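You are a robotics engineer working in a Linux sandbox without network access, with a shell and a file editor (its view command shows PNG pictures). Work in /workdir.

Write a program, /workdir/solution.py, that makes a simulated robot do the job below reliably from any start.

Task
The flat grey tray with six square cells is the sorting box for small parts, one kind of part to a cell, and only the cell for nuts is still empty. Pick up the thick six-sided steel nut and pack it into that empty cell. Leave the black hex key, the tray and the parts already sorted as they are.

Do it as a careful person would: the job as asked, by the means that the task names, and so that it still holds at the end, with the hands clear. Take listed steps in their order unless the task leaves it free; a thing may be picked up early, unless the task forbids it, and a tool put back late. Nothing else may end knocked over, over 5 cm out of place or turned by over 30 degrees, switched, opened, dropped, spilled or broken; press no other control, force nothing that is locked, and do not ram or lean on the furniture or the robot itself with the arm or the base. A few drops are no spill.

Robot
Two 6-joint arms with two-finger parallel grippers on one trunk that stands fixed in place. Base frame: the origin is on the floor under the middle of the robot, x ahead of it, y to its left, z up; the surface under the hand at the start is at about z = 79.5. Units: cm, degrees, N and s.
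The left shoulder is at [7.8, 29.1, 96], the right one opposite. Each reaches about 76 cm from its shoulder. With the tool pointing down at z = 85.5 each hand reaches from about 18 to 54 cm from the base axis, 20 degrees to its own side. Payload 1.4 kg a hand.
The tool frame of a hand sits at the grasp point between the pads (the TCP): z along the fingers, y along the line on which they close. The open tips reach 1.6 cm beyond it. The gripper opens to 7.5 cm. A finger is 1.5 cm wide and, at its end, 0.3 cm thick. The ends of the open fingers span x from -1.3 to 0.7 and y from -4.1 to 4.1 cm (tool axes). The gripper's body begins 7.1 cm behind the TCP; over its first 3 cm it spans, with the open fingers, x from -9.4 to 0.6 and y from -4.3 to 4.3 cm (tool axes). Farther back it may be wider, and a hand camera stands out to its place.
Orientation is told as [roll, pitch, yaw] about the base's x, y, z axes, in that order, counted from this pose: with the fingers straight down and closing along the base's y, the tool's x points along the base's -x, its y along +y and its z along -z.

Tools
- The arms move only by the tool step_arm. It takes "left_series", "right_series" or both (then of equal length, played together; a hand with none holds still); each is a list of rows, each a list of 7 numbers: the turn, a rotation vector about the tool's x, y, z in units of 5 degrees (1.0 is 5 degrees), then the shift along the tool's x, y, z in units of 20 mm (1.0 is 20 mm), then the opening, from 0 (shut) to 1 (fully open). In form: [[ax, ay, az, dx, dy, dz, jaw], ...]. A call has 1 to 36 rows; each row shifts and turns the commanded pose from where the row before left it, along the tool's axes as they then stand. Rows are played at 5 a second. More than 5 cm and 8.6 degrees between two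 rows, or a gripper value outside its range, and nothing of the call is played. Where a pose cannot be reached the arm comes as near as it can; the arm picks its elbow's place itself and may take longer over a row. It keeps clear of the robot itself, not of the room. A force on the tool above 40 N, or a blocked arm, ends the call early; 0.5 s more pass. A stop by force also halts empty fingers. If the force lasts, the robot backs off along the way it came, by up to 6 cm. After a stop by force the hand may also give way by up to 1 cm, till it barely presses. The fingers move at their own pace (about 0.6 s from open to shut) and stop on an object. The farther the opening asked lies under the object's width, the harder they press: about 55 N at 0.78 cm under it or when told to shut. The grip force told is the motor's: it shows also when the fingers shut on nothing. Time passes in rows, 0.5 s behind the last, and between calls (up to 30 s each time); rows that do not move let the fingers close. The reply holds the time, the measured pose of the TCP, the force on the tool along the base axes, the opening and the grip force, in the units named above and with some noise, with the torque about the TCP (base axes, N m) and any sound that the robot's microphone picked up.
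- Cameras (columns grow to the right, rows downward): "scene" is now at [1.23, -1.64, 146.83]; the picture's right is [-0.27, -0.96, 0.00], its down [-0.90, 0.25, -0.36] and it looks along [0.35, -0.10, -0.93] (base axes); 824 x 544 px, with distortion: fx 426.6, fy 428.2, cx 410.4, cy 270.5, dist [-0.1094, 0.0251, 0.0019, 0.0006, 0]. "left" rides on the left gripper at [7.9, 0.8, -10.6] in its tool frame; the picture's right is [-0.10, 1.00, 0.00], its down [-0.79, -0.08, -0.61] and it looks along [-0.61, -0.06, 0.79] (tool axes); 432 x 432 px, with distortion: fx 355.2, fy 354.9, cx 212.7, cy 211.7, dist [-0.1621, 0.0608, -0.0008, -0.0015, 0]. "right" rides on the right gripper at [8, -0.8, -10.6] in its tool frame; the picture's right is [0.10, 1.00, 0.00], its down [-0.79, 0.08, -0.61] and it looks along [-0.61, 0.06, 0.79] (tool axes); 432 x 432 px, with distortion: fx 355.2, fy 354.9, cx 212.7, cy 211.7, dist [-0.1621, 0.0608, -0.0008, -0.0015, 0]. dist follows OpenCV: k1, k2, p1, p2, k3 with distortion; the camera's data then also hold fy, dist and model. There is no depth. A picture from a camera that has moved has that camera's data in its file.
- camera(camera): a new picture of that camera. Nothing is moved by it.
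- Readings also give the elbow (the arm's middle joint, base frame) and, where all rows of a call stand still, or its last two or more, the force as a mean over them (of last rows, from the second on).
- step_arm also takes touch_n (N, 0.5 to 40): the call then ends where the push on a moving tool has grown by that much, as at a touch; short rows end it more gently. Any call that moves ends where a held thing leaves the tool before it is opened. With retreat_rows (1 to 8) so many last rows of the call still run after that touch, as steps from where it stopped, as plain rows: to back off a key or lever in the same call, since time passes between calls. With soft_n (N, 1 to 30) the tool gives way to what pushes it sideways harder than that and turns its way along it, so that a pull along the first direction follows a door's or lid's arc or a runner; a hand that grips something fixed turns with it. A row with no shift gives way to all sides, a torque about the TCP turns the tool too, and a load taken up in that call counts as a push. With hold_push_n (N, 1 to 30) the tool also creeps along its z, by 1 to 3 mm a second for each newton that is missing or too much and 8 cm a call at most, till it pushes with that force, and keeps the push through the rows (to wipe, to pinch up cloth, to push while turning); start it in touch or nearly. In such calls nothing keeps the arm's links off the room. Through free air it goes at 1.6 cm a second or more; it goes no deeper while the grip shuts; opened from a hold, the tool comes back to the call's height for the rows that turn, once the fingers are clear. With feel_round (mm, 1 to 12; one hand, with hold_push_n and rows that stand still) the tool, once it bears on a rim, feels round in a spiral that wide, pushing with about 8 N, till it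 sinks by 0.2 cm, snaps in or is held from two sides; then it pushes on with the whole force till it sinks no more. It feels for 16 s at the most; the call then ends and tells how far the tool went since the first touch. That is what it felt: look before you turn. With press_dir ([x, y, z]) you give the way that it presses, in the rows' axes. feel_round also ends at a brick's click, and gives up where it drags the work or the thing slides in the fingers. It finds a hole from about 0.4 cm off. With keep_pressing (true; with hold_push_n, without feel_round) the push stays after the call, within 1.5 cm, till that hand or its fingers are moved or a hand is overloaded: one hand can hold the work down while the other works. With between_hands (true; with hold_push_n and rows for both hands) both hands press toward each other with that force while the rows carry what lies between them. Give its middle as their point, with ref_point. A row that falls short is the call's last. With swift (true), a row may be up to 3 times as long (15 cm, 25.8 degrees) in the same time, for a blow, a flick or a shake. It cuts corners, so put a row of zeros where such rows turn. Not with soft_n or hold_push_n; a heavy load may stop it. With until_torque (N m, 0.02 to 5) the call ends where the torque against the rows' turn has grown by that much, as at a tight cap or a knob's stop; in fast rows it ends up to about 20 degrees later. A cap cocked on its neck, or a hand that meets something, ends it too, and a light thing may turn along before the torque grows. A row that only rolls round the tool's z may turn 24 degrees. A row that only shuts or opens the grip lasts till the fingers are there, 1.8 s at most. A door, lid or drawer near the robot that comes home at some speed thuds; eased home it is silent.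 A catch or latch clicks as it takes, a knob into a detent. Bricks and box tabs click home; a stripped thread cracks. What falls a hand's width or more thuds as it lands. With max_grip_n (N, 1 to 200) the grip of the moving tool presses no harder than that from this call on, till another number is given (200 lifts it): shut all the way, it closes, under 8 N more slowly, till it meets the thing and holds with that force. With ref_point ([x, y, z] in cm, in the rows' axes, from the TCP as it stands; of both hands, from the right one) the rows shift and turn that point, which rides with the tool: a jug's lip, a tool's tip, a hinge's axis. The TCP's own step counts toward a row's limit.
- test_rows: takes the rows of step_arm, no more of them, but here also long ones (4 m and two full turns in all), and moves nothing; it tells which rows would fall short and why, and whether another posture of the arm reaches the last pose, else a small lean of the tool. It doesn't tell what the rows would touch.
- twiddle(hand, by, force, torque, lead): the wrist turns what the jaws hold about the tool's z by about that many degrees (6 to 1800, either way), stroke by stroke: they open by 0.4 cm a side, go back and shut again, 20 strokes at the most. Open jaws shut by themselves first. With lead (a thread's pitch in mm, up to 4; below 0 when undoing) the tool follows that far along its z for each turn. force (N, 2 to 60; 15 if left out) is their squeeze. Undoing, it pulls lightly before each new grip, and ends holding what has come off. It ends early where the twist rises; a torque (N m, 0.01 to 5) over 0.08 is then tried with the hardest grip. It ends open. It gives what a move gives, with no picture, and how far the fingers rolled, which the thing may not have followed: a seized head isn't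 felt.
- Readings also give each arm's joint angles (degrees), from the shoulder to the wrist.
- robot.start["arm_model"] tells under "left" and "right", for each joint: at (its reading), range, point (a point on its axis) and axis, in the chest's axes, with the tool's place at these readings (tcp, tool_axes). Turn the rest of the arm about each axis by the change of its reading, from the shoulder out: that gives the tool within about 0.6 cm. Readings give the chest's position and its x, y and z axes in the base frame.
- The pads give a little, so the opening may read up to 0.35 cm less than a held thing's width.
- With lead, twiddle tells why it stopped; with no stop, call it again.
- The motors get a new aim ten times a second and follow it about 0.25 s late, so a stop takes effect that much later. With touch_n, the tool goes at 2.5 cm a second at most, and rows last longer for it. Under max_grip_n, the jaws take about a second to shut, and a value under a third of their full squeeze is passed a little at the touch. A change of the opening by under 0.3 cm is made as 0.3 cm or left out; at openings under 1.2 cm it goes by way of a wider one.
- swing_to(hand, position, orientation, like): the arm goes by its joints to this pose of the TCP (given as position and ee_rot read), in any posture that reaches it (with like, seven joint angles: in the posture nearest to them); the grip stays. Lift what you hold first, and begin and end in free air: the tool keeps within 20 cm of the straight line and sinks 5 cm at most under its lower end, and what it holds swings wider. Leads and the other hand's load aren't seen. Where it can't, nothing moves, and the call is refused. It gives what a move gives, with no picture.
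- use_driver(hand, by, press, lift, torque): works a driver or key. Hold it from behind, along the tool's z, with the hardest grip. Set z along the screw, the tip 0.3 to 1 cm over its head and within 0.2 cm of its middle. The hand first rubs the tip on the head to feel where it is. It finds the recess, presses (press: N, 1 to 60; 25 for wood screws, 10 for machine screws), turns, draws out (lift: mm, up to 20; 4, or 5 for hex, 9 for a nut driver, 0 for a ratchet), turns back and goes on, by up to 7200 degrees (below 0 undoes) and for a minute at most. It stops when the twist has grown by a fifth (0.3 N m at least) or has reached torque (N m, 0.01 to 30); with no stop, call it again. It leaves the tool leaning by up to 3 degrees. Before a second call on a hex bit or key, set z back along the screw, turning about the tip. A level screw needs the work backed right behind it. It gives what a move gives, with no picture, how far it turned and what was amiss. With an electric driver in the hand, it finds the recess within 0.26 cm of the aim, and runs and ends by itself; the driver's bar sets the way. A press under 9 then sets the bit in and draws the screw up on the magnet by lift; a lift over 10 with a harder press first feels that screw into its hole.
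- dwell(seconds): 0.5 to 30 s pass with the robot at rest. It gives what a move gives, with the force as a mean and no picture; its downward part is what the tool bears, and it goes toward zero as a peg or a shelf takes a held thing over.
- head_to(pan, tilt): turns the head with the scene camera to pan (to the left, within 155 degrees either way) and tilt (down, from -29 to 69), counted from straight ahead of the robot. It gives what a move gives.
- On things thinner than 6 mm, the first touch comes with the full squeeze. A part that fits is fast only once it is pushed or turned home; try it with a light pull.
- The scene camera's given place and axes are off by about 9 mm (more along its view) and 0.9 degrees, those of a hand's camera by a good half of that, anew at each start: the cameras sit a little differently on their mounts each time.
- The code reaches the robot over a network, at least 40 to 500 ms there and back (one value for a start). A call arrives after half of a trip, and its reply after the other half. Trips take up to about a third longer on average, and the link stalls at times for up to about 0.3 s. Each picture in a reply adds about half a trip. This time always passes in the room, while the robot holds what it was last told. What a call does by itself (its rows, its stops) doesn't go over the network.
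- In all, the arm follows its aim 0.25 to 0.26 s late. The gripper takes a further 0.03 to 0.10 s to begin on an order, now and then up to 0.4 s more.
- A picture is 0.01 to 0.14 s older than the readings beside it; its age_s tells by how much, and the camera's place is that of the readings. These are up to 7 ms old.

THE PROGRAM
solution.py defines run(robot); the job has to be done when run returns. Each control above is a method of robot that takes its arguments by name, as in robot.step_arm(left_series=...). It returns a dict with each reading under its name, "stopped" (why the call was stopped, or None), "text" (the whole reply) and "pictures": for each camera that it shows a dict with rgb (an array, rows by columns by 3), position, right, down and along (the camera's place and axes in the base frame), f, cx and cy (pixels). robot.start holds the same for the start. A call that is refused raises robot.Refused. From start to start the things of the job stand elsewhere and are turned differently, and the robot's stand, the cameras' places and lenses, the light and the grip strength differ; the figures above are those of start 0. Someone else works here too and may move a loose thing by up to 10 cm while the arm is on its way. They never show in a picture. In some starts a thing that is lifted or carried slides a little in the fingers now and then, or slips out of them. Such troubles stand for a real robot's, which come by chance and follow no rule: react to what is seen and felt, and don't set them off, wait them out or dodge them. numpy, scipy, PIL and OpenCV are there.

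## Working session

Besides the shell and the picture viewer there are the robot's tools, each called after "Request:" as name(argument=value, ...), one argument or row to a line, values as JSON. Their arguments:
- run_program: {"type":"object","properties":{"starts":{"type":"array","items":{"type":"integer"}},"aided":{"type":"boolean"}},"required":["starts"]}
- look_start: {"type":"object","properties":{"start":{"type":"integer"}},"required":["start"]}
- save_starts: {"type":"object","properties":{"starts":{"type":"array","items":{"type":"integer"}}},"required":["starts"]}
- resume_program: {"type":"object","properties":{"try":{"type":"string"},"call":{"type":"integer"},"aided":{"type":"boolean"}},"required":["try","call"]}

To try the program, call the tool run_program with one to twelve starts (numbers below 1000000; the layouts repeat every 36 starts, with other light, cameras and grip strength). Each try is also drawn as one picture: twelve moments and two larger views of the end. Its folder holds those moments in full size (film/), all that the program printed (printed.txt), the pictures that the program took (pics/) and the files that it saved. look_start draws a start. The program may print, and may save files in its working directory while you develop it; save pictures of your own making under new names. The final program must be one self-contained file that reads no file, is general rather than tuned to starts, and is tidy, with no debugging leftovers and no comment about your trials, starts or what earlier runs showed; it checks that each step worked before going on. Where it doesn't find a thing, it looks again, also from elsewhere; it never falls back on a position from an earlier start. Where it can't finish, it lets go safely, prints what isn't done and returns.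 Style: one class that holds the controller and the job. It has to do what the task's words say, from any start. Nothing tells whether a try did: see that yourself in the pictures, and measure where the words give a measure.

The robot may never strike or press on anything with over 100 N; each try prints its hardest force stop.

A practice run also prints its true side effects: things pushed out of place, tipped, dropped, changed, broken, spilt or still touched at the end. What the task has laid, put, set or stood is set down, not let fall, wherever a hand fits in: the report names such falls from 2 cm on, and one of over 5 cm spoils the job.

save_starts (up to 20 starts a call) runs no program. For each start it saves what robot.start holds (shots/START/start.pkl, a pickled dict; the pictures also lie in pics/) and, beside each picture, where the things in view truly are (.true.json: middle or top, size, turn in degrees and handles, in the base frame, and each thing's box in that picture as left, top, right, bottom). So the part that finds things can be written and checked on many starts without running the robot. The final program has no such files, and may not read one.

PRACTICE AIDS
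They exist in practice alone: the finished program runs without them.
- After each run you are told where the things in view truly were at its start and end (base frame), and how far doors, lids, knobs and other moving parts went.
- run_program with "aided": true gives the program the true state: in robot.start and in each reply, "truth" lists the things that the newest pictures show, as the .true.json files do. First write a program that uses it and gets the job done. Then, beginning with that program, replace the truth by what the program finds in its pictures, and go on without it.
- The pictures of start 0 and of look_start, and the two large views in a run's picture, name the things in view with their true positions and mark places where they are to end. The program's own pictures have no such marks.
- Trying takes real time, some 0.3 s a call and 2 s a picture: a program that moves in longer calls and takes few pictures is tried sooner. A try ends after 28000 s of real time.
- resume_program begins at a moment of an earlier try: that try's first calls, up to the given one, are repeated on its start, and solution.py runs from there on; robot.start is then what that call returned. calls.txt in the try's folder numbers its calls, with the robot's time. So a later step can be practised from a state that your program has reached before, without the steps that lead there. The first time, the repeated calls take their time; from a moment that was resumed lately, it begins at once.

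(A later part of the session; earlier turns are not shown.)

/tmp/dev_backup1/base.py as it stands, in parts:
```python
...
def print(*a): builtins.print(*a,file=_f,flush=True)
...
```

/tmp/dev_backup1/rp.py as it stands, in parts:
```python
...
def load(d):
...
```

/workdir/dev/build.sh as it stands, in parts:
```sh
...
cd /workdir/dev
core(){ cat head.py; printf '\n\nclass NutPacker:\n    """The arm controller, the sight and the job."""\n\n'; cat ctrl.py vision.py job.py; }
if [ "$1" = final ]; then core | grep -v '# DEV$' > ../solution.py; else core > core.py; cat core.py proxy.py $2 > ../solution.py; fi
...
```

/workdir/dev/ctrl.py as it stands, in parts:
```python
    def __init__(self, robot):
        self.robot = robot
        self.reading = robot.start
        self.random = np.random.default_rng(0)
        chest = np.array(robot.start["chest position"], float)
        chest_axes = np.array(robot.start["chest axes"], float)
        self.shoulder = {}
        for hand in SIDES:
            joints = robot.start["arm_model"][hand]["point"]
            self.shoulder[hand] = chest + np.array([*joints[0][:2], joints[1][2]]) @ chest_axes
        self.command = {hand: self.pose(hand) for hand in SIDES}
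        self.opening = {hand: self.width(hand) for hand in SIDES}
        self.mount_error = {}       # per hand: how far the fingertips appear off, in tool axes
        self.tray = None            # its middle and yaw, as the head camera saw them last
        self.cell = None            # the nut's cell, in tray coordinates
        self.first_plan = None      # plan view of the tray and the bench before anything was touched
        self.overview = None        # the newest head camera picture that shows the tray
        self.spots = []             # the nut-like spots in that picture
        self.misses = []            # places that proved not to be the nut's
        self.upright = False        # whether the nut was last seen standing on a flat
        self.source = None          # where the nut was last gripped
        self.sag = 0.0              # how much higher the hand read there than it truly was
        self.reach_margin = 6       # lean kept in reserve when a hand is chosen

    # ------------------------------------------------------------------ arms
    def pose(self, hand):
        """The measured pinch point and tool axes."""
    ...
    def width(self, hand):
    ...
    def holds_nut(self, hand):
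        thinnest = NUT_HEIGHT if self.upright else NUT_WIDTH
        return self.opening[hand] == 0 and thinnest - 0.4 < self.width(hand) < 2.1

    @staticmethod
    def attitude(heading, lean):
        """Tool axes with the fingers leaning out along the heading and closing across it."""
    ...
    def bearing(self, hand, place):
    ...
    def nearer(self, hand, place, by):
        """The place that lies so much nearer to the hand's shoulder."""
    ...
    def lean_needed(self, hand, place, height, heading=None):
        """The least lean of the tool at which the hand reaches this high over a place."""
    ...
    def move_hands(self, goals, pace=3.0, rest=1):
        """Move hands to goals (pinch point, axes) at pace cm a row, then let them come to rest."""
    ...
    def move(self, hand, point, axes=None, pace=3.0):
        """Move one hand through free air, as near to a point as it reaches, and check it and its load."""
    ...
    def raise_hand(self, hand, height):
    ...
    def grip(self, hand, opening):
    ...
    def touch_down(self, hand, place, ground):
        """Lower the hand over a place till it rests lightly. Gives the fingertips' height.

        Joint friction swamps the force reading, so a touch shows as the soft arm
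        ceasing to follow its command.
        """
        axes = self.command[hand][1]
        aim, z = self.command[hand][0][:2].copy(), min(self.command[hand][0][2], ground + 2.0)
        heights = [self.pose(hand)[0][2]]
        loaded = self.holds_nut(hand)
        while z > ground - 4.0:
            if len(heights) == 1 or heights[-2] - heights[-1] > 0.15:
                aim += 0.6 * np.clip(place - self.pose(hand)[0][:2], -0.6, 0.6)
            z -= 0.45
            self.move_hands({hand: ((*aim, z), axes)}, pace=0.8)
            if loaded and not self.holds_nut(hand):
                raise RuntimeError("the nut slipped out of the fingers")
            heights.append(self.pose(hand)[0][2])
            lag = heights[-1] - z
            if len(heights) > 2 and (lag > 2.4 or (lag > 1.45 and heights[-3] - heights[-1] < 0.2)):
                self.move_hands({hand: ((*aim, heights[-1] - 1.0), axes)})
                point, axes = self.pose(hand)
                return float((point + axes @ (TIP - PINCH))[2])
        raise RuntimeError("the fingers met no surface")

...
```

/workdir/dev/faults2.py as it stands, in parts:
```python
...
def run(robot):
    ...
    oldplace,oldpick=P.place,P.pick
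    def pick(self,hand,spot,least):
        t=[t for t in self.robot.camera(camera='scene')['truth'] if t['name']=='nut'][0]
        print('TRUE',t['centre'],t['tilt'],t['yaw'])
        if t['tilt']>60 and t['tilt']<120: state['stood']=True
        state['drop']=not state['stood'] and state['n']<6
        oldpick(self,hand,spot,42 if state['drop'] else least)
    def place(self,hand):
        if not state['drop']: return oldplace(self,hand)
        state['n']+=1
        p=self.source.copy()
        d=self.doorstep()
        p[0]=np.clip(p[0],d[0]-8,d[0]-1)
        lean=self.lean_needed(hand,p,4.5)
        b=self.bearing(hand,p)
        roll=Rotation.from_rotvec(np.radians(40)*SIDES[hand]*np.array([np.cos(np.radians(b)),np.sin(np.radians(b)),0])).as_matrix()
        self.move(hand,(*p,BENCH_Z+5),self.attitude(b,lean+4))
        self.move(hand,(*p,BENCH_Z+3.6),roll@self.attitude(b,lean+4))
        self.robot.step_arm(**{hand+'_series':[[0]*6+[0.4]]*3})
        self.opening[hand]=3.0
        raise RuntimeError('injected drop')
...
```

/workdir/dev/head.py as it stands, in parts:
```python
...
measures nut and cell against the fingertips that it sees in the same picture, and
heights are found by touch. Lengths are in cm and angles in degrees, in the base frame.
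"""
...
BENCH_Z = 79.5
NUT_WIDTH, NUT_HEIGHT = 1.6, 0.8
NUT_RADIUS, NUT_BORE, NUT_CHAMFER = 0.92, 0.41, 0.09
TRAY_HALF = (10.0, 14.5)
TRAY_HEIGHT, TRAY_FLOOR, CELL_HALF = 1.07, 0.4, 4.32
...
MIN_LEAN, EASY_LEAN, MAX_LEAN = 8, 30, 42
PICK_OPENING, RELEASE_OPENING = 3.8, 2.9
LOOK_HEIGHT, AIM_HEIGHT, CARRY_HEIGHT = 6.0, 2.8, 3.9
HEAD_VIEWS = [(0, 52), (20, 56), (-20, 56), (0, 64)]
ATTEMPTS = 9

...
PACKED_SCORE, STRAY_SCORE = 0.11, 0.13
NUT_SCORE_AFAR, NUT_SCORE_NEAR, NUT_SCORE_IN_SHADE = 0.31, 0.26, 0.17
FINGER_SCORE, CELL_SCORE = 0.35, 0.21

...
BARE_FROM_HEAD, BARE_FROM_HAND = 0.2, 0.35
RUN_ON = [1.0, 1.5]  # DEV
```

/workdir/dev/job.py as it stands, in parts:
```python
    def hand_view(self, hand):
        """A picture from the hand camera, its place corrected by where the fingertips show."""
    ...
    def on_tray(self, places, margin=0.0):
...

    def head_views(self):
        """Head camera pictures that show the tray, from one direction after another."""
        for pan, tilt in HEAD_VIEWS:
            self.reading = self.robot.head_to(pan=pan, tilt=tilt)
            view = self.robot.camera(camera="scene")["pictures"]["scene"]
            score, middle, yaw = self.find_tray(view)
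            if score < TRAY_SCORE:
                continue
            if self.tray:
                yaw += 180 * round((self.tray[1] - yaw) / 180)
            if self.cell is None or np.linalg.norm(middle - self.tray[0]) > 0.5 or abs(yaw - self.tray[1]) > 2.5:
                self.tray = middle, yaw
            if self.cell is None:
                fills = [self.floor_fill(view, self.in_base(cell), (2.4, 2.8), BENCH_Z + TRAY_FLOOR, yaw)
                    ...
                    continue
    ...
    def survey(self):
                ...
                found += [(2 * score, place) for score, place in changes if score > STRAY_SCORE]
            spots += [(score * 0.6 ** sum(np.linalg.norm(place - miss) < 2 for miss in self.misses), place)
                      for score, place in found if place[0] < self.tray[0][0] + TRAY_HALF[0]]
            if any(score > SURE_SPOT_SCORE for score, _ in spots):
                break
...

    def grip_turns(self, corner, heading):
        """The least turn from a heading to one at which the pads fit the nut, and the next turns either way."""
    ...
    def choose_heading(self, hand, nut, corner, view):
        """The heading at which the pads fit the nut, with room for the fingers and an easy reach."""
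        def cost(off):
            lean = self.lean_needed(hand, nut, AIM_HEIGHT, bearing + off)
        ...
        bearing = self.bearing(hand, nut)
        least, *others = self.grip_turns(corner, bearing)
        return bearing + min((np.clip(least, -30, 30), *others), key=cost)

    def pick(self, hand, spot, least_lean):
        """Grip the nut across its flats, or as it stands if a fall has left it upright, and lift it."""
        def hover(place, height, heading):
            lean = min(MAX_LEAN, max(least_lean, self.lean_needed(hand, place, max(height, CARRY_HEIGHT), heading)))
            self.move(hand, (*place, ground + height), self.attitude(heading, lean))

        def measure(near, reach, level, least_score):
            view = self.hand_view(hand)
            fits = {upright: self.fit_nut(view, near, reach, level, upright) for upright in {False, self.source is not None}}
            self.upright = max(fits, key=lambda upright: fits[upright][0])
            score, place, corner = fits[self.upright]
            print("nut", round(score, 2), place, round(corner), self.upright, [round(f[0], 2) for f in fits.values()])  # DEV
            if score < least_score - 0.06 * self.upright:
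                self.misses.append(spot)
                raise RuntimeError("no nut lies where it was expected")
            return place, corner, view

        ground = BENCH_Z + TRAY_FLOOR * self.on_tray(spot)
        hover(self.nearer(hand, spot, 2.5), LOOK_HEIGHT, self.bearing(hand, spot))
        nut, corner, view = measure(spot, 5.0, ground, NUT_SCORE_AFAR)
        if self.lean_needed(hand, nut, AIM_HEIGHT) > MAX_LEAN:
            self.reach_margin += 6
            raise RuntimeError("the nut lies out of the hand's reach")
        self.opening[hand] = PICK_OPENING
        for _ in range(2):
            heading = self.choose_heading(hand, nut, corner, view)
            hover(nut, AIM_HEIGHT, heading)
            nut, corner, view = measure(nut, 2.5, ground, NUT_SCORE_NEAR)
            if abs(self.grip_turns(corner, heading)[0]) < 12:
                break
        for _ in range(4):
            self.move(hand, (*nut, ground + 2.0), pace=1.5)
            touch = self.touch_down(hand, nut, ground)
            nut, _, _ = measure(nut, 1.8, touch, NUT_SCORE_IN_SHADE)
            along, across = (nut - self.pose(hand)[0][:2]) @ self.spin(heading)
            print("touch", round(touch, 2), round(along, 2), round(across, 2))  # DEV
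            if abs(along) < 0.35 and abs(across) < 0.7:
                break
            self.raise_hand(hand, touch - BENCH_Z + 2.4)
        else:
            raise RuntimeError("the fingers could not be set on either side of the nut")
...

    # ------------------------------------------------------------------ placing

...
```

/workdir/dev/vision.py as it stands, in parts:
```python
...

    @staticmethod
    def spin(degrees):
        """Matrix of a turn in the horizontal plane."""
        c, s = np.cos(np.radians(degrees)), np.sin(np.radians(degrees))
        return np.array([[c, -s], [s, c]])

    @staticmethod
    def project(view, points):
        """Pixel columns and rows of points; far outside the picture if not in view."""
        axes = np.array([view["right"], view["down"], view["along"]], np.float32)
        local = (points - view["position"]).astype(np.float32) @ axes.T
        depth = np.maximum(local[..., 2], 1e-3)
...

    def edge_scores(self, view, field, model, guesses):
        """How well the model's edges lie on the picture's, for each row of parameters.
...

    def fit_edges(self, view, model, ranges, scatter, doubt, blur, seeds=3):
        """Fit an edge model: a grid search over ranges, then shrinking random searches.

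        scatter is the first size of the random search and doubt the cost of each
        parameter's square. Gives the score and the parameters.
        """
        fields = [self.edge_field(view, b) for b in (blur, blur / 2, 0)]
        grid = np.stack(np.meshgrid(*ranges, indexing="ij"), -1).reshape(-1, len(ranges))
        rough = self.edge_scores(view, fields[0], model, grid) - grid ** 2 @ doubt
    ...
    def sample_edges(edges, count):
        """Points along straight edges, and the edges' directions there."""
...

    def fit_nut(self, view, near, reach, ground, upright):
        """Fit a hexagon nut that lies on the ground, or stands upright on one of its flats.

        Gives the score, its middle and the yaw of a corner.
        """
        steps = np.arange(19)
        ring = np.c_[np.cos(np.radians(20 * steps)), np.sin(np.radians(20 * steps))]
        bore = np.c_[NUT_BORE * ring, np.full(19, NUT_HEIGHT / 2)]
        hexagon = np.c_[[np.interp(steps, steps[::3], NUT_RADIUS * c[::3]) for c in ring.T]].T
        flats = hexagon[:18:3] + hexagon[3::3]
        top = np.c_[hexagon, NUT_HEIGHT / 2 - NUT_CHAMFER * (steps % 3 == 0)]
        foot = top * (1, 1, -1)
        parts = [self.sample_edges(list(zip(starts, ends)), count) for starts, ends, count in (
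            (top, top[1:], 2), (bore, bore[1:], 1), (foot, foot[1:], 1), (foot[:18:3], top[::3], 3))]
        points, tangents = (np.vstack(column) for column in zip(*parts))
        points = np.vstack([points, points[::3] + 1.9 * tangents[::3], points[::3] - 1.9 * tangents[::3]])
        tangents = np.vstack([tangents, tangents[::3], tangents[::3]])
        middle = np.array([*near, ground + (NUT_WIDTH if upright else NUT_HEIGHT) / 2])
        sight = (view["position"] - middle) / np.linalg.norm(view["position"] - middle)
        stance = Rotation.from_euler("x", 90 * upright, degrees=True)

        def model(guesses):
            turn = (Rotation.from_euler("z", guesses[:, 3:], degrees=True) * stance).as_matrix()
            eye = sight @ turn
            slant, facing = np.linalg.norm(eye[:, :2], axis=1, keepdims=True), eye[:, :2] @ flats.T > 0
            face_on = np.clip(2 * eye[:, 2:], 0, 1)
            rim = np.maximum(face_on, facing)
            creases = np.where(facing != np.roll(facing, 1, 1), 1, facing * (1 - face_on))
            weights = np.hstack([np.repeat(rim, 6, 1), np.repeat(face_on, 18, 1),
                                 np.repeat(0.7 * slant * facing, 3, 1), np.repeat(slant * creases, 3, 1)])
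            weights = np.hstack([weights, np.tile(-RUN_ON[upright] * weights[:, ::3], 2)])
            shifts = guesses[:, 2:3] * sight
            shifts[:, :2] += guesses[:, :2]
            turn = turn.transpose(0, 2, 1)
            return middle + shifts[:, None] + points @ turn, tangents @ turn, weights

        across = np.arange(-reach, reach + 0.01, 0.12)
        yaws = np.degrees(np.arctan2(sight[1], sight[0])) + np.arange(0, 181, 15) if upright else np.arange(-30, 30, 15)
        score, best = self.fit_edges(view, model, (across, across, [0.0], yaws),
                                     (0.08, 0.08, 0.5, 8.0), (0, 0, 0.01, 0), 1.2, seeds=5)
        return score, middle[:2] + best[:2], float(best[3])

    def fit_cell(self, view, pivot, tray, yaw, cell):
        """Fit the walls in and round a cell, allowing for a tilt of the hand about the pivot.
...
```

View /tmp/a.png

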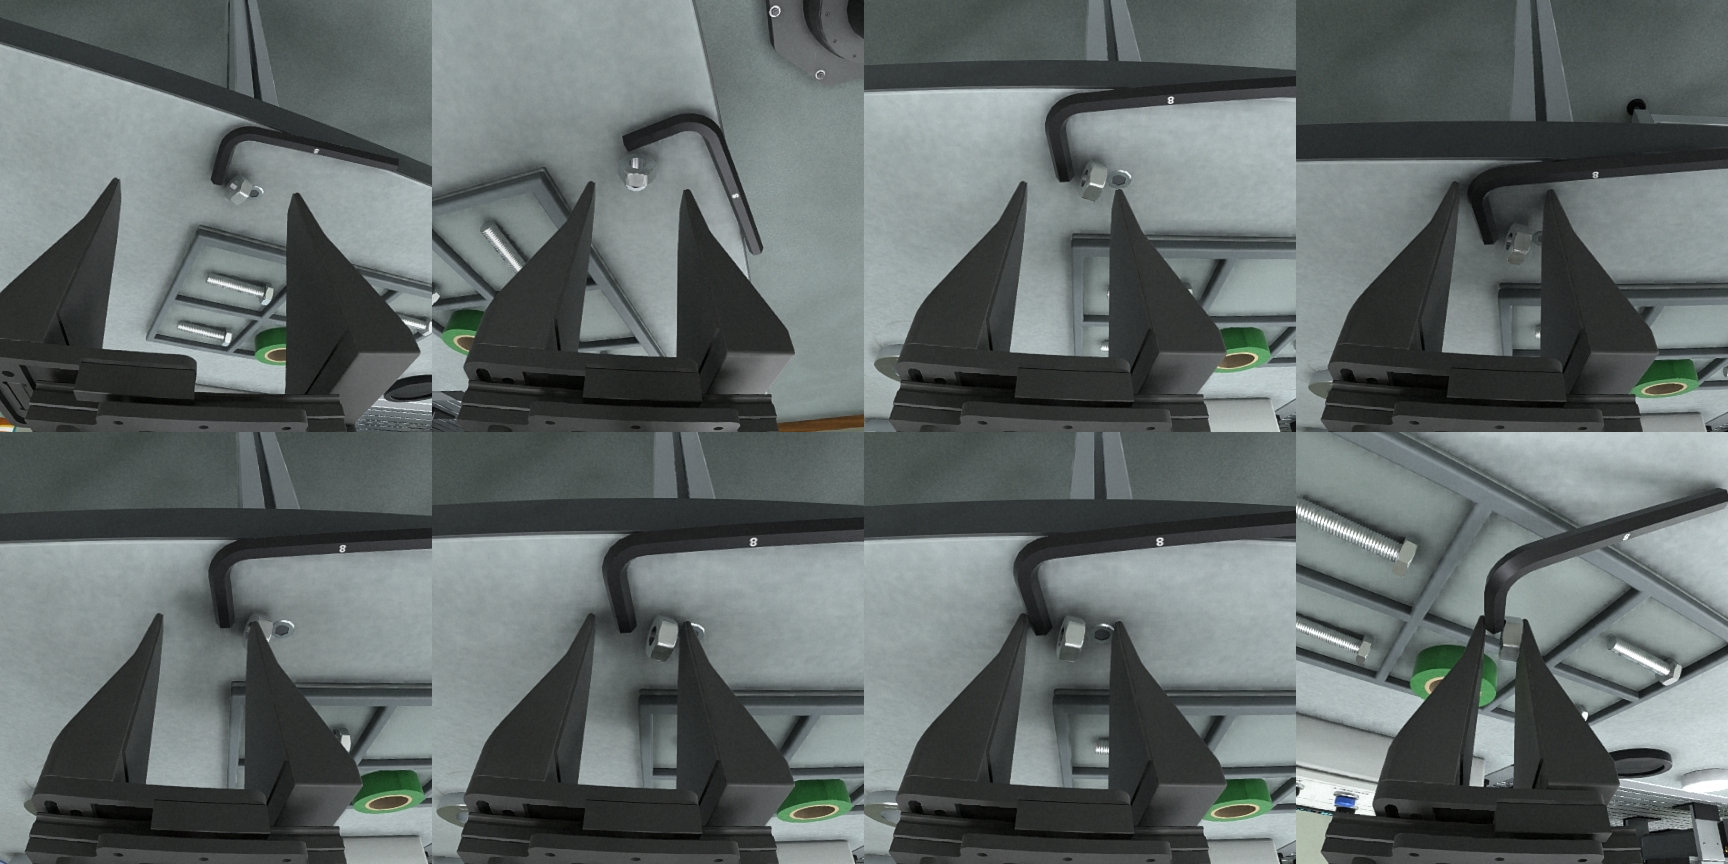

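```bash
cd /workdir/dev; python3 - <<'E'
s=open('vision.py').read()
a=s.index('    def fit_nut(');b=s.index('    def fit_cell(')
new='''    def fit_nut(self, view, near, reach, ground, upright):
        """Fit a hexagon nut that lies on the ground, or stands upright on one of its flats.

        Edges that run on beyond the nut count against it. Gives the score, its middle and a corner's yaw.
        """
        steps = np.arange(19)
        ring = np.c_[np.cos(np.radians(20 * steps)), np.sin(np.radians(20 * steps))]
        bore = np.c_[NUT_BORE * ring, np.full(19, NUT_HEIGHT / 2)]
        hexagon = np.c_[[np.interp(steps, steps[::3], NUT_RADIUS * c[::3]) for c in ring.T]].T
        flats = hexagon[:18:3] + hexagon[3::3]
        top = np.c_[hexagon, NUT_HEIGHT / 2 - NUT_CHAMFER * (steps % 3 == 0)]
        foot = top * (1, 1, -1)
        parts = [self.sample_edges(list(zip(starts, ends)), count) for starts, ends, count in (
            (top, top[1:], 2), (bore, bore[1:], 1), (foot, foot[1:], 1), (foot[:18:3], top[::3], 3))]
        points, tangents = (np.vstack(column) for column in zip(*parts))
        points = np.vstack([points, points[::3] + 1.9 * tangents[::3], points[::3] - 1.9 * tangents[::3]])
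        tangents = np.vstack([tangents, tangents[::3], tangents[::3]])
        middle = np.array([*near, ground + (NUT_WIDTH if upright else NUT_HEIGHT) / 2])
        sight = (view["position"] - middle) / np.linalg.norm(view["position"] - middle)
        stance = Rotation.from_euler("x", 90 * upright, degrees=True)

        def model(guesses):
            turn = (Rotation.from_euler("z", guesses[:, 3:], degrees=True) * stance).as_matrix()
            eye = sight @ turn
            slant, facing = np.linalg.norm(eye[:, :2], axis=1, keepdims=True), eye[:, :2] @ flats.T > 0
            face_on = np.clip(2 * eye[:, 2:], 0, 1)
            creases = np.where(facing != np.roll(facing, 1, 1), 1, facing * (1 - face_on))
            weights = np.hstack([np.repeat(np.maximum(face_on, facing), 6, 1), np.repeat(face_on, 18, 1),
                                 np.repeat(0.7 * slant * facing, 3, 1), np.repeat(slant * creases, 3, 1)])
            weights = np.hstack([weights, np.tile(-1.2 * weights[:, ::3], 2)])
            shifts = guesses[:, 2:3] * sight
            shifts[:, :2] += guesses[:, :2]
            turn = turn.transpose(0, 2, 1)
            return middle + shifts[:, None] + points @ turn, tangents @ turn, weights

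        across, yaws, heed = np.arange(-reach, reach + 0.01, 0.12), np.arange(-30, 30, 15), 1.0
        if upright:     # edge-on it has the outline of the key's end, so nothing black is heeded
            yaws = np.degrees(np.arctan2(sight[1], sight[0])) + np.arange(0, 181, 15)
            grey = ndimage.uniform_filter(view["rgb"].mean(2), 3)
            heed = ndimage.minimum_filter(grey, 9)[..., None] > 0.3 * np.percentile(grey, 80)
        score, best = self.fit_edges(view, model, (across, across, [0.0], yaws),
                                     (0.08, 0.08, 0.5, 8.0), (0, 0, 0.01, 0), 1.2, seeds=5, heed=heed)
        by_size = 1 / (1 + 4 * sight[2] ** 2)   # the flatter the view, the more its size tells its distance
        return score, middle[:2] + best[:2] + by_size * best[2] * sight[:2], float(best[3])

'''
s=s[:a]+new+s[b:]
a=s.index('    @staticmethod\n    def edge_field(');b=s.index('    def edge_scores(')
s=s[:a]+'''    @staticmethod
    def edge_field(view):
        """Edge direction as a doubled angle (two channels), its length levelling off at 1."""
        grey = cv2.GaussianBlur(np.log(view["rgb"].mean(2, dtype=np.float32) + 8), (0, 0), 0.8)
        slope = cv2.Sobel(grey, cv2.CV_32F, 1, 0) + 1j * cv2.Sobel(grey, cv2.CV_32F, 0, 1)
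        size = np.abs(slope) + 1e-6
        knee = max(0.3, 6 * float(np.median(size)))
        field = -(slope / size) ** 2 * size / (size + knee)
        return np.dstack([field.real, field.imag]).astype(np.float32)

'''+s[b:]
s=s.replace("def fit_edges(self, view, model, ranges, scatter, doubt, blur, seeds=3):","def fit_edges(self, view, model, ranges, scatter, doubt, blur, seeds, heed=1.0):")
s=s.replace("""        scatter is the first size of the random search and doubt the cost of each
        parameter's square. Gives the score and the parameters.
        \"\"\"
        fields = [self.edge_field(view, b) for b in (blur, blur / 2, 0)]
""","""        scatter is the first size of the random search, doubt the cost of each parameter's
        square and heed a mask of the pixels that count. Gives the score and the parameters.
        \"\"\"
        sharp = self.edge_field(view) * heed
        fields = [cv2.GaussianBlur(sharp, (0, 0), blur), cv2.GaussianBlur(sharp, (0, 0), blur / 2), sharp]
""")
open('vision.py','w').write(s)

s=open('head.py').read()
s=s.replace("RUN_ON = [1.0, 1.5]  # DEV\n","")
s=s.replace("NUT_RADIUS, NUT_BORE, NUT_CHAMFER = 0.92, 0.41, 0.09","NUT_RADIUS, NUT_BORE, NUT_CHAMFER = 0.96, 0.42, 0.09")
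open('head.py','w').write(s)
E
./build.sh dev
cat > s7.py <<'E'
from rp import *
import multiprocessing as mp
cv2.setNumThreads(1)
A=pickle.load(open(sys.argv[1],'rb'))
L,P=load('011_start42');del L
fe=P.fit_edges;keep={}
def hook(*a,**k):
    r=fe(*a,**k);keep['b']=r[1];return r
P.fit_edges=hook
def one(j):
    a=A[j];out=[]
    near=a['pt'][:2] if a['stage']==2 else a['place']
    for up in (False,True):
        s,p,y=P.fit_nut(a['view'],near,[5,2.5,1.8][a['stage']],a['level'],up)
        out.append((s,p,y,keep['b'][2]))
    return out
if __name__=='__main__':
    with mp.Pool(2) as p: R_=p.map(one,range(len(A)),4)
    pickle.dump(R_,open('/tmp/fit7.pkl','wb'))
E
cat > s8.py <<'E'
import pickle,numpy as np,sys
np.set_printoptions(precision=2,suppress=True,linewidth=220)
A=pickle.load(open(sys.argv[1],'rb'));F=pickle.load(open('/tmp/fit7.pkl','rb'))
def dist(j,u): return np.linalg.norm(F[j][u][1]-A[j]['true']['centre'][:2])
flat=lambda a:a['true'] and a['true']['tilt'] in(0,180)
for st in range(3):
  for name,sel in(('lean<16',lambda a:a['lean']<16),('16-35',lambda a:16<=a['lean']<35),('>35',lambda a:a['lean']>=35)):
    J=[j for j,a in enumerate(A) if a['stage']==st and sel(a) and flat(a) and np.linalg.norm(a['place']-a['true']['centre'][:2])<3.3 and a['score']>[.31,.26,.17][st]]
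    if not J: continue
    s0=np.array([F[j][0][0] for j in J]);s1=np.array([F[j][1][0] for j in J]);dz=np.array([F[j][0][3] for j in J])
    print(st,name,len(J),'flat',np.percentile(s0,[0,10,50]),'up-flat',np.percentile(s1-s0,[50,90,100]),'depth',np.percentile(dz,[0,10,50,90,100]))
for u in(0,1):
  for st in range(3): print('false','up' if u else 'flat',st,np.sort([F[j][u][0] for j,a in enumerate(A) if a['true'] and a['stage']==st and dist(j,u)>=3.3])[::-1][:10])
for j,a in enumerate(A):
    if a['true'] and 60<a['true']['tilt']<120 and np.linalg.norm(a['place']-a['true']['centre'][:2])<4.5: print(a['d'],a['stage'],'flat %.2f up %.2f'%(F[j][0][0],F[j][1][0]),F[j][1][1]-a['true']['centre'][:2],'yaw err %.0f'%((F[j][1][2]-a['true']['yaw']+90)%180-90),'depth %.1f'%F[j][1][3])
for j,a in enumerate(A):
    if a['grip'] is not None and a['lean']>26:
        f=-a['ax'][:2,0]/np.linalg.norm(a['ax'][:2,0]);print(a['d'][4:],round(a['lean']),a['grip'],'%.2f'%((F[j][0][1]-a['pt'][:2])@f),end=' | ')
E
export OMP_NUM_THREADS=1 OPENBLAS_NUM_THREADS=1; sed -i 's/or k>40/or (k>40 and d!="013_start9")/' mkds.py;  python3 mkds.py /tmp/nutds.pkl '008*' '009*' '010*' '011*' '013*'; time python3 s7.py /tmp/nutds.pkl; python3 s8.py /tmp/nutds.pkl
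```

```text
377
0 lean<16 47 flat [0.37 0.49 0.53] up-flat [-0.28 -0.19 -0.15] depth [0.   0.2  0.66 1.36 1.84]
0 16-35 8 flat [0.46 0.47 0.52] up-flat [-0.23 -0.2  -0.19] depth [-0.83 -0.47  0.63  1.16  1.23]
0 >35 40 flat [0.34 0.38 0.41] up-flat [-0.29 -0.23 -0.19] depth [-1.84 -1.69  0.05  1.01  1.65]
1 lean<16 34 flat [0.28 0.43 0.51] up-flat [-0.25 -0.16 -0.11] depth [-0.08  0.13  0.58  1.07  2.19]
1 16-35 15 flat [0.38 0.39 0.49] up-flat [-0.18 -0.13 -0.12] depth [-0.84 -0.12  0.9   1.42  1.61]
1 >35 43 flat [0.28 0.34 0.4 ] up-flat [-0.25 -0.2  -0.1 ] depth [-2.15 -2.    0.37  1.61  2.03]
2 lean<16 42 flat [0.2  0.32 0.42] up-flat [-0.15 -0.05  0.03] depth [-0.3  -0.19  0.2   0.52  0.87]
2 16-35 21 flat [0.36 0.41 0.54] up-flat [-0.22 -0.15 -0.12] depth [-0.97 -0.62  0.09  0.44  0.84]
2 >35 54 flat [0.2  0.24 0.34] up-flat [-0.13 -0.06 -0.01] depth [-1.34 -1.15 -0.66  0.1   0.9 ]
false flat 0 [0.43 0.41 0.41 0.41 0.41 0.4  0.4  0.34 0.33 0.2 ]
false flat 1 [0.15 0.11 0.11 0.11 0.11 0.1  0.1  0.1  0.09]
false flat 2 [0.27 0.26 0.26 0.26 0.26 0.26 0.25 0.25 0.25 0.25]
false up 0 [0.31 0.3  0.3  0.29 0.29 0.28 0.28 0.27 0.27 0.26]
false up 1 [0.26 0.25 0.25 0.25 0.25 0.24 0.24 0.22 0.22 0.18]
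false up 2 [0.28 0.26 0.24 0.24 0.23 0.23 0.22 0.22 0.22 0.21]
010_start3 0 flat 0.31 up 0.34 [ 0.27 -1.41] yaw err -5 depth 1.1
010_start3 1 flat 0.27 up 0.38 [ 0.14 -1.11] yaw err 1 depth 1.0
010_start3 1 flat 0.26 up 0.40 [ 0.23 -0.94] yaw err 2 depth 1.1
010_start3 2 flat 0.31 up 0.49 [-0.25 -0.48] yaw err 2 depth 0.3
010_start3 2 flat 0.30 up 0.44 [-0.21 -0.57] yaw err 1 depth 0.3
011_start42 0 flat 0.20 up 0.35 [-1.35 -1.78] yaw err 3 depth -1.1
011_start42 0 flat 0.21 up 0.24 [-1.92 -2.37] yaw err -14 depth -0.6
011_start42 0 flat 0.20 up 0.33 [-1.34 -1.78] yaw err 3 depth -1.0
013_start34 0 flat 0.19 up 0.24 [-0.45 -0.62] yaw err -50 depth 0.9
013_start34 0 flat 0.17 up 0.22 [-0.26 -0.67] yaw err -36 depth 0.5
013_start34 0 flat 0.20 up 0.23 [-0.19 -0.61] yaw err -41 depth -0.4
013_start34 0 flat 0.22 up 0.25 [-0.14 -0.35] yaw err 10 depth 0.6
013_start34 0 flat 0.19 up 0.25 [-0.19 -0.61] yaw err -34 depth 0.2
013_start34 1 flat 0.21 up 0.32 [ 0.31 -0.28] yaw err 1 depth 0.0
013_start34 1 flat 0.23 up 0.34 [ 0.18 -0.08] yaw err 11 depth -0.6
013_start34 2 flat 0.19 up 0.55 [-0.05 -0.15] yaw err 4 depth -0.3
013_start4 0 flat 0.21 up 0.26 [-0.3   1.16] yaw err 12 depth 0.0
013_start4 1 flat 0.23 up 0.37 [-0.3   0.66] yaw err 2 depth 0.6
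013_start4 2 flat 0.35 up 0.46 [-0.41  0.56] yaw err -1 depth 0.1
013_start9 0 flat 0.16 up 0.20 [-0.   1.4] yaw err -56 depth 0.2
013_start9 1 flat 0.20 up 0.23 [-0.19  0.43] yaw err -85 depth -0.6
013_start9 1 flat 0.22 up 0.23 [-2.9 -0.3] yaw err 40 depth 0.6
013_start9 2 flat 0.16 up 0.24 [-1.09 -2.13] yaw err 14 depth -0.2
013_start9 2 flat 0.15 up 0.33 [ 0.11 -0.77] yaw err 17 depth -1.2
013_start9 2 flat 0.20 up 0.25 [ 0.87 -2.43] yaw err 14 depth 0.3
013_start9 2 flat 0.24 up 0.43 [-0.26  0.25] yaw err -1 depth -0.4
start6 28 1.5 0.18 | start26 28 1.51 0.07 | start42 27 1.52 0.34 | start1 43 1.51 0.13 | start1 43 1.51 0.30 | start1 44 2.9 -0.01 | start1 43 1.51 0.13 | start34 43 1.5 0.04 | start4 43 1.51 -0.01 | start42 43 0.0 0.89 | start42 43 0.0 1.14 | start42 43 0.0 1.19 | start42 43 0.0 0.64 | start42 43 0.0 0.55 | start42 43 0.0 1.26 | start42 43 0.0 1.25 | start42 43 0.0 1.18 | start42 43 0.0 1.19 | start9 43 0.0 0.55 | start9 43 1.52 0.10 | start9 43 1.52 0.33 | 
real	2m2.082s
user	3m52.393s
sys	0m8.717s
```

```bash
cd /workdir/dev; python3 - <<'E'
s=open('job.py').read()
a=s.index('    def pick(');b=s.index('    # ------------------------------------------------------------------ placing')
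new='''    def pick(self, hand, spot, least_lean):
        """Grip the nut across its flats, or as it stands if a fall has left it upright, and lift it."""
        def hover(place, height, heading):
            lean = min(MAX_LEAN, max(least_lean, self.lean_needed(hand, place, max(height, CARRY_HEIGHT), heading)))
            self.move(hand, (*place, ground + height), self.attitude(heading, lean))

        def measure(near, reach, level, least_scores):
            view = self.hand_view(hand)
            fits = [(*self.fit_nut(view, near, reach, level, upright), upright) for upright in stances]
            print("nut", *[f"{f[0]:.2f} {f[1]} {f[2]:.0f} {f[3]}" for f in sorted(fits, key=lambda f: -f[0])])  # DEV
            fits = [fit for fit in fits if fit[0] > least_scores[fit[3]]]
            if not fits:
                self.misses.append(spot)
                raise RuntimeError("no nut lies where it was expected")
            return *max(fits, key=lambda fit: fit[0])[1:], view

        ground = BENCH_Z + TRAY_FLOOR * self.on_tray(spot)
        stances = [False] if self.source is None else [False, True]
        aside = (0, 20, -20)[self.misses_at(spot) % 3]
        hover(self.nearer(hand, spot, 2.5), LOOK_HEIGHT, self.bearing(hand, spot) + aside)
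        nut, corner, upright, view = measure(spot, 5.0, ground, NUT_SCORES_AFAR)
        if self.lean_needed(hand, nut, AIM_HEIGHT) > MAX_LEAN:
            self.reach_margin += 6
            raise RuntimeError("the nut lies out of the hand's reach")
        self.opening[hand] = PICK_OPENING
        for _ in range(2):
            heading = self.choose_heading(hand, nut, corner, upright, view)
            hover(nut, AIM_HEIGHT, heading)
            nut, corner, upright, view = measure(nut, 2.5, ground, NUT_SCORES_NEAR)
            if abs(self.grip_turns(corner - heading, upright)[0]) < 12:
                break
        stances = [upright]
        for _ in range(4):
            self.move(hand, (*nut, ground + 2.0 + 0.8 * upright), pace=1.5)
            touch = self.touch_down(hand, nut, ground)
            nut, corner, _, _ = measure(nut, 1.8, touch, NUT_SCORES_AT_HAND)
            along, across = (nut - self.pose(hand)[0][:2]) @ self.spin(heading)
            print("touch", round(touch, 2), round(along, 2), round(across, 2))  # DEV
            if abs(along) < 0.35 and abs(across) < 0.7:
                break
            self.raise_hand(hand, touch - BENCH_Z + 2.4 + 0.8 * upright)
        else:
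            raise RuntimeError("the fingers could not be set on either side of the nut")
        self.source, self.sag = nut, np.clip(touch - ground, -0.6, 0.6)
        self.span = NUT_HEIGHT if upright and abs((corner - heading + 90) % 180 - 90) < 55 else NUT_WIDTH
        self.grip(hand, 0)
        if not self.holds_nut(hand):
            raise RuntimeError("the fingers did not close on the nut alone")
        self.misses += 2 * [place for place in self.spots if np.linalg.norm(place - spot) > 2.5]
        self.raise_hand(hand, ground - BENCH_Z + self.sag + CARRY_HEIGHT)

'''
s=s[:a]+new+s[b:]
a=s.index('    def grip_turns(');b=s.index('        def cost(off):')
s=s[:a]+'''    @staticmethod
    def grip_turns(corner, upright):
        """The least turn at which the pads fit a nut with a corner at this angle, then the next either way."""
        period = 90 if upright else 60
        least = (corner + period / 2) % period - period / 2
        return least, least - period, least + period

    def choose_heading(self, hand, nut, corner, upright, view):
        """The heading at which the pads fit the nut, with room for the fingers and an easy reach."""
'''+s[b:]
s=s.replace("least, *others = self.grip_turns(corner, bearing)","least, *others = self.grip_turns(corner - bearing, upright)")
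s=s.replace("""            spots += [(score * 0.6 ** sum(np.linalg.norm(place - miss) < 2 for miss in self.misses), place)
                      for score, place in found if place[0] < self.tray[0][0] + TRAY_HALF[0]]
""","""            spots += [(score * 0.6 ** self.misses_at(place), place)
                      for score, place in found if place[0] < self.tray[0][0] + TRAY_HALF[0]]
""")
s=s.replace("""    def head_views(self):""","""    def misses_at(self, place):
        return sum(np.linalg.norm(place - miss) < 2 for miss in self.misses)

    def head_views(self):""")
open('job.py','w').write(s)

s=open('ctrl.py').read()
s=s.replace("""        thinnest = NUT_HEIGHT if self.upright else NUT_WIDTH
        return self.opening[hand] == 0 and thinnest - 0.4 < self.width(hand) < 2.1
""","""        return self.opening[hand] == 0 and -0.4 < self.width(hand) - self.span < 0.45
""")
s=s.replace("""        self.upright = False        # whether the nut was last seen standing on a flat
        self.source = None          # where the nut was last gripped
        self.sag = 0.0              # how much higher the hand read there than it truly was
        self.reach_margin = 6 ""","""        self.source = None          # where the nut was last gripped
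        self.sag = 0.0              # how much higher the hand read there than it truly was
        self.span = NUT_WIDTH       # how wide the nut is in that grip
        self.reach_margin = 10""")
s=s.replace("""        Joint friction swamps the force reading, so a touch shows as the soft arm
        ceasing to follow its command.""","""        Joint friction swamps a light force, so a touch mostly shows as the soft arm
        ceasing to follow its command.""")
s=s.replace("""            if len(heights) > 2 and (lag > 2.4 or (lag > 1.45 and heights[-3] - heights[-1] < 0.2)):
                self.move_hands({hand: ((*aim, heights[-1] - 1.0), axes)})
""","""            stalled = len(heights) > 2 and (lag > 2.4 or (lag > 1.45 and heights[-3] - heights[-1] < 0.2))
            if stalled or self.reading[f"{hand}_wrist_force"][2] > TOUCH_FORCE:
                self.move_hands({hand: ((*aim, heights[-1] - min(1.0, 0.7 * lag)), axes)})
""")
open('ctrl.py','w').write(s)
s=open('head.py').read()
s=s.replace("NUT_SCORE_AFAR, NUT_SCORE_NEAR, NUT_SCORE_IN_SHADE = 0.31, 0.26, 0.17\n","NUT_SCORES_AFAR, NUT_SCORES_NEAR, NUT_SCORES_AT_HAND = (0.27, 0.19), (0.2, 0.22), (0.14, 0.33)    # lying, upright\n")
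s=s.replace("ATTEMPTS = 9","TOUCH_FORCE, ATTEMPTS = 20.0, 9")
s=s.replace("Lengths are in cm and angles in degrees, in the base frame.","Lengths are in cm, angles in degrees and forces in N, in the base frame.")
open('head.py','w').write(s)

s=open('faults2.py').read()
s=s.replace("42 if state['drop'] else least","max(least,24) if state['drop'] else least").replace("np.radians(40)","np.radians(45)")
open('faults2.py','w').write(s)
E
./build.sh dev faults2.py
```

```text
(no output)
```

Request:
run_program(
  starts=[1,3,9,34,42,17],
  aided=true,
)

```text
start 1: the program ran to its end; ended at 199 s after 122 calls; force stops 0; side effects: none; picture: runs/014_start1/film.png
truly, at the start (base frame, cm): nut middle [40.4, 14.6, 79.9], turned 2.0 degrees; middle front tray well top [52.8, 0.0, 79.8], turned -90.0 degrees; hex key middle [41.3, -5.8, 79.9], turned 68.0 degrees; bolt middle [52.8, 9.4, 80.8], turned -90.0 degrees; bolt middle [52.7, -9.2, 80.8], turned -90.0 degrees; six-well puck tray middle [57.5, 0.0, 80.1], turned -90.0 degrees; bolt middle [62.3, 9.2, 80.8], turned -90.0 degrees; bolt middle [62.3, -9.2, 80.8], turned -90.0 degrees; insulating tape middle [62.3, 0.0, 80.8], turned -90.0 degrees; puck carrier middle [69.5, 29.0, 80.1], turned -90.0 degrees
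truly, at the end (base frame, cm): nut middle [52.6, 0.2, 80.7], turned -31.0 degrees; middle front tray well top [52.8, 0.0, 79.8], turned -90.0 degrees; hex key middle [41.3, -5.8, 79.9], turned 68.0 degrees
truly, parts that move: start button slides from 0 (shut) to 4 (open) mm: -0 at the start, -0 to -0 on the way, -0 at the end; stop button slides from 0 (shut) to 4 (open) mm: -0 at the start, -0 to -0 on the way, -0 at the end; reset button slides from 0 (shut) to 4 (open) mm: -0 at the start, -0 to -0 on the way, -0 at the end; jog button slides from 0 (shut) to 4 (open) mm: -0 at the start, -0 to -0 on the way, -0 at the end; read button slides from 0 (shut) to 4 (open) mm: -0 at the start, -0 to -0 on the way, -0 at the end

start 3: the program crashed; ended at 157 s after 114 calls; force stops 0; side effects: scrap nut on the floor; picture: runs/014_start3/film.png
truly, at the start (base frame, cm): nut middle [44.2, 4.9, 79.9], turned 144.0 degrees; middle front tray well top [58.9, 0.0, 79.8], turned -90.0 degrees; hex key middle [44.8, -8.3, 79.9], turned -70.0 degrees; bolt middle [58.9, 9.4, 80.8], turned -90.0 degrees; bolt middle [58.8, -9.2, 80.8], turned -90.0 degrees; six-well puck tray middle [63.6, 0.0, 80.1], turned -90.0 degrees; bolt middle [68.4, 9.2, 80.8], turned -90.0 degrees; insulating tape middle [68.4, 0.0, 80.8], turned -90.0 degrees
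truly, at the end (base frame, cm): middle front tray well top [58.9, 0.0, 79.8], turned -90.0 degrees; hex key middle [44.8, -8.3, 79.9], turned -70.0 degrees
truly, parts that move: stop button slides from 0 (shut) to 4 (open) mm: -0 at the start, -0 to -0 on the way, -0 at the end; start button slides from 0 (shut) to 4 (open) mm: -0 at the start, -0 to -0 on the way, -0 at the end; reset button slides from 0 (shut) to 4 (open) mm: -0 at the start, -0 to -0 on the way, -0 at the end; jog button slides from 0 (shut) to 4 (open) mm: -0 at the start, -0 to -0 on the way, -0 at the end
Traceback (most recent call last):
  File "solution.py", line 803, in run
    _r2(robot)
    ~~~^^^^^^^
  File "solution.py", line 773, in run
    try: _run(r)
         ~~~~^^^
  File "solution.py", line 754, in run
    NutPacker(robot).run()
    ~~~~~~~~~~~~~~~~~~~~^^
  File "solution.py", line 746, in run
    self.fetch(spot)
    ~~~~~~~~~~^^^^^^
  File "solution.py", line 714, in fetch
    self.pick(picker, spot, at_cell[placer] - 20)
    ~~~~~~~~~^^^^^^^^^^^^^^^^^^^^^^^^^^^^^^^^^^^^
  File "solution.py", line 783, in pick
    t=[t for t in self.robot.camera(camera='scene')['truth'] if t['name']=='nut'][0]
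      ~~~~~~~~~~~~~~~~~~~~~~~~~~~~~~~~~~~~~~~~~~~~~~~~~~~~~~~~~~~~~~~~~~~~~~~~~~~^^^
IndexError: list index out of range

start 9: the program ran to its end; ended at 438 s after 256 calls; force stops 0; side effects: scrap nut on the floor; picture: runs/014_start9/film.png
truly, at the start (base frame, cm): nut middle [45.6, 0.3, 79.9], turned -23.0 degrees; middle front tray well top [55.5, -5.0, 79.8], turned -90.0 degrees; hex key middle [43.2, -15.0, 79.9], turned -90.0 degrees; bolt middle [55.4, -14.2, 80.8], turned -90.0 degrees; bolt middle [55.5, 4.4, 80.8], turned -90.0 degrees; six-well puck tray middle [60.2, -5.0, 80.1], turned -90.0 degrees; bolt middle [65.0, -14.2, 80.8], turned -90.0 degrees; insulating tape middle [65.0, -5.0, 80.8], turned -90.0 degrees; bolt middle [65.0, 4.2, 80.8], turned -90.0 degrees
truly, at the end (base frame, cm): nut middle [41.1, 2.9, 0.8], turned -147.0 degrees; middle front tray well top [55.5, -5.0, 79.8], turned -90.0 degrees; hex key middle [43.2, -15.0, 79.9], turned -90.0 degrees
truly, parts that move: stop button slides from 0 (shut) to 4 (open) mm: -0 at the start, -0 to -0 on the way, -0 at the end; start button slides from 0 (shut) to 4 (open) mm: -0 at the start, -0 to -0 on the way, -0 at the end; reset button slides from 0 (shut) to 4 (open) mm: -0 at the start, -0 to -0 on the way, -0 at the end; jog button slides from 0 (shut) to 4 (open) mm: -0 at the start, -0 to -0 on the way, -0 at the end; read button slides from 0 (shut) to 4 (open) mm: -0 at the start, -0 to -0 on the way, -0 at the end; zero button slides from 0 (shut) to 4 (open) mm: -0 at the start, -0 to -0 on the way, -0 at the end

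start 34: the program ran to its end; ended at 234 s after 162 calls; force stops 0; side effects: none; picture: runs/014_start34/film.png
truly, at the start (base frame, cm): nut middle [46.6, 14.0, 79.9], turned 160.0 degrees; middle front tray well top [60.3, -5.2, 79.8], turned -90.0 degrees; hex key middle [41.4, -26.8, 79.9], turned -91.0 degrees; bolt middle [60.3, 4.2, 80.8], turned -90.0 degrees; bolt middle [60.2, -14.4, 80.8], turned -90.0 degrees; six-well puck tray middle [65.0, -5.2, 80.1], turned -90.0 degrees
truly, at the end (base frame, cm): nut middle [60.4, -5.5, 80.7], turned -158.0 degrees; middle front tray well top [60.6, -5.4, 79.8], turned -89.0 degrees; hex key middle [41.4, -26.8, 79.9], turned -91.0 degrees
truly, parts that move: start button slides from 0 (shut) to 4 (open) mm: -0 at the start, -0 to -0 on the way, -0 at the end; stop button slides from 0 (shut) to 4 (open) mm: -0 at the start, -0 to -0 on the way, -0 at the end; reset button slides from 0 (shut) to 4 (open) mm: -0 at the start, -0 to -0 on the way, -0 at the end; jog button slides from 0 (shut) to 4 (open) mm: -0 at the start, -0 to -0 on the way, -0 at the end; read button slides from 0 (shut) to 4 (open) mm: -0 at the start, -0 to -0 on the way, -0 at the end; zero button slides from 0 (shut) to 4 (open) mm: -0 at the start, -0 to -0 on the way, -0 at the end

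start 42: the program ran to its end; ended at 110 s after 76 calls; force stops 0; side effects: none; picture: runs/014_start42/film.png
truly, at the start (base frame, cm): nut middle [51.1, 5.6, 79.9], turned -165.0 degrees; middle front tray well top [60.3, -10.9, 79.8], turned -90.0 degrees; hex key middle [47.5, -13.4, 79.9], turned -165.0 degrees; bolt middle [60.2, -20.1, 80.8], turned -90.0 degrees; bolt middle [60.3, -1.5, 80.8], turned -90.0 degrees; six-well puck tray middle [65.0, -10.9, 80.1], turned -90.0 degrees; insulating tape middle [69.8, -10.9, 80.8], turned -90.0 degrees; puck carrier middle [69.5, 24.0, 80.1], turned -90.0 degrees; bolt middle [69.8, -20.1, 80.8], turned -90.0 degrees; bolt middle [69.8, -1.7, 80.8], turned -90.0 degrees
truly, at the end (base frame, cm): nut middle [60.5, -11.0, 80.7], turned -163.0 degrees; middle front tray well top [60.3, -10.9, 79.8], turned -90.0 degrees; hex key middle [47.5, -13.4, 79.9], turned -165.0 degrees
truly, parts that move: start button slides from 0 (shut) to 4 (open) mm: -0 at the start, -0 to -0 on the way, -0 at the end; stop button slides from 0 (shut) to 4 (open) mm: -0 at the start, -0 to -0 on the way, -0 at the end; reset button slides from 0 (shut) to 4 (open) mm: -0 at the start, -0 to -0 on the way, -0 at the end; jog button slides from 0 (shut) to 4 (open) mm: -0 at the start, -0 to -0 on the way, -0 at the end; read button slides from 0 (shut) to 4 (open) mm: -0 at the start, -0 to -0 on the way, -0 at the end; zero button slides from 0 (shut) to 4 (open) mm: -0 at the start, -0 to -0 on the way, -0 at the end; emergency stop knob slides from 0 (shut) to 8 (open) mm: 0 at the start, 0 to 0 on the way, 0 at the end

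start 17: the program ran to its end; ended at 119 s after 90 calls; force stops 0; side effects: none; picture: runs/014_start17/film.png
truly, at the start (base frame, cm): nut middle [49.9, 2.8, 79.9], turned -3.0 degrees; middle front tray well top [60.1, 0.0, 79.8], turned -90.0 degrees; hex key middle [45.3, -13.7, 79.9], turned -99.0 degrees; bolt middle [60.0, -9.2, 80.8], turned -90.0 degrees; bolt middle [60.1, 9.4, 80.8], turned -90.0 degrees; six-well puck tray middle [64.8, 0.0, 80.1], turned -90.0 degrees; bolt middle [69.6, -9.2, 80.8], turned -90.0 degrees; ring gauge middle [65.5, -32.0, 80.2], turned -90.0 degrees
truly, at the end (base frame, cm): nut middle [60.4, -0.2, 80.7], turned -121.0 degrees; middle front tray well top [60.1, 0.0, 79.8], turned -90.0 degrees; hex key middle [45.3, -13.7, 79.9], turned -99.0 degrees
truly, parts that move: stop button slides from 0 (shut) to 4 (open) mm: -0 at the start, -0 to -0 on the way, -0 at the end; start button slides from 0 (shut) to 4 (open) mm: -0 at the start, -0 to -0 on the way, -0 at the end; reset button slides from 0 (shut) to 4 (open) mm: -0 at the start, -0 to -0 on the way, -0 at the end; jog button slides from 0 (shut) to 4 (open) mm: -0 at the start, -0 to -0 on the way, -0 at the end; read button slides from 0 (shut) to 4 (open) mm: -0 at the start, -0 to -0 on the way, -0 at the end; direction switch turns from -30 (shut) to 30 (open) degrees: -30 at the start, -30 to -30 on the way, -30 at the end; zero button slides from 0 (shut) to 4 (open) mm: -0 at the start, -0 to -0 on the way, -0 at the end; camera hold switch turns from -30 (shut) to 30 (open) degrees: -30 at the start, -30 to -30 on the way, -30 at the end
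```

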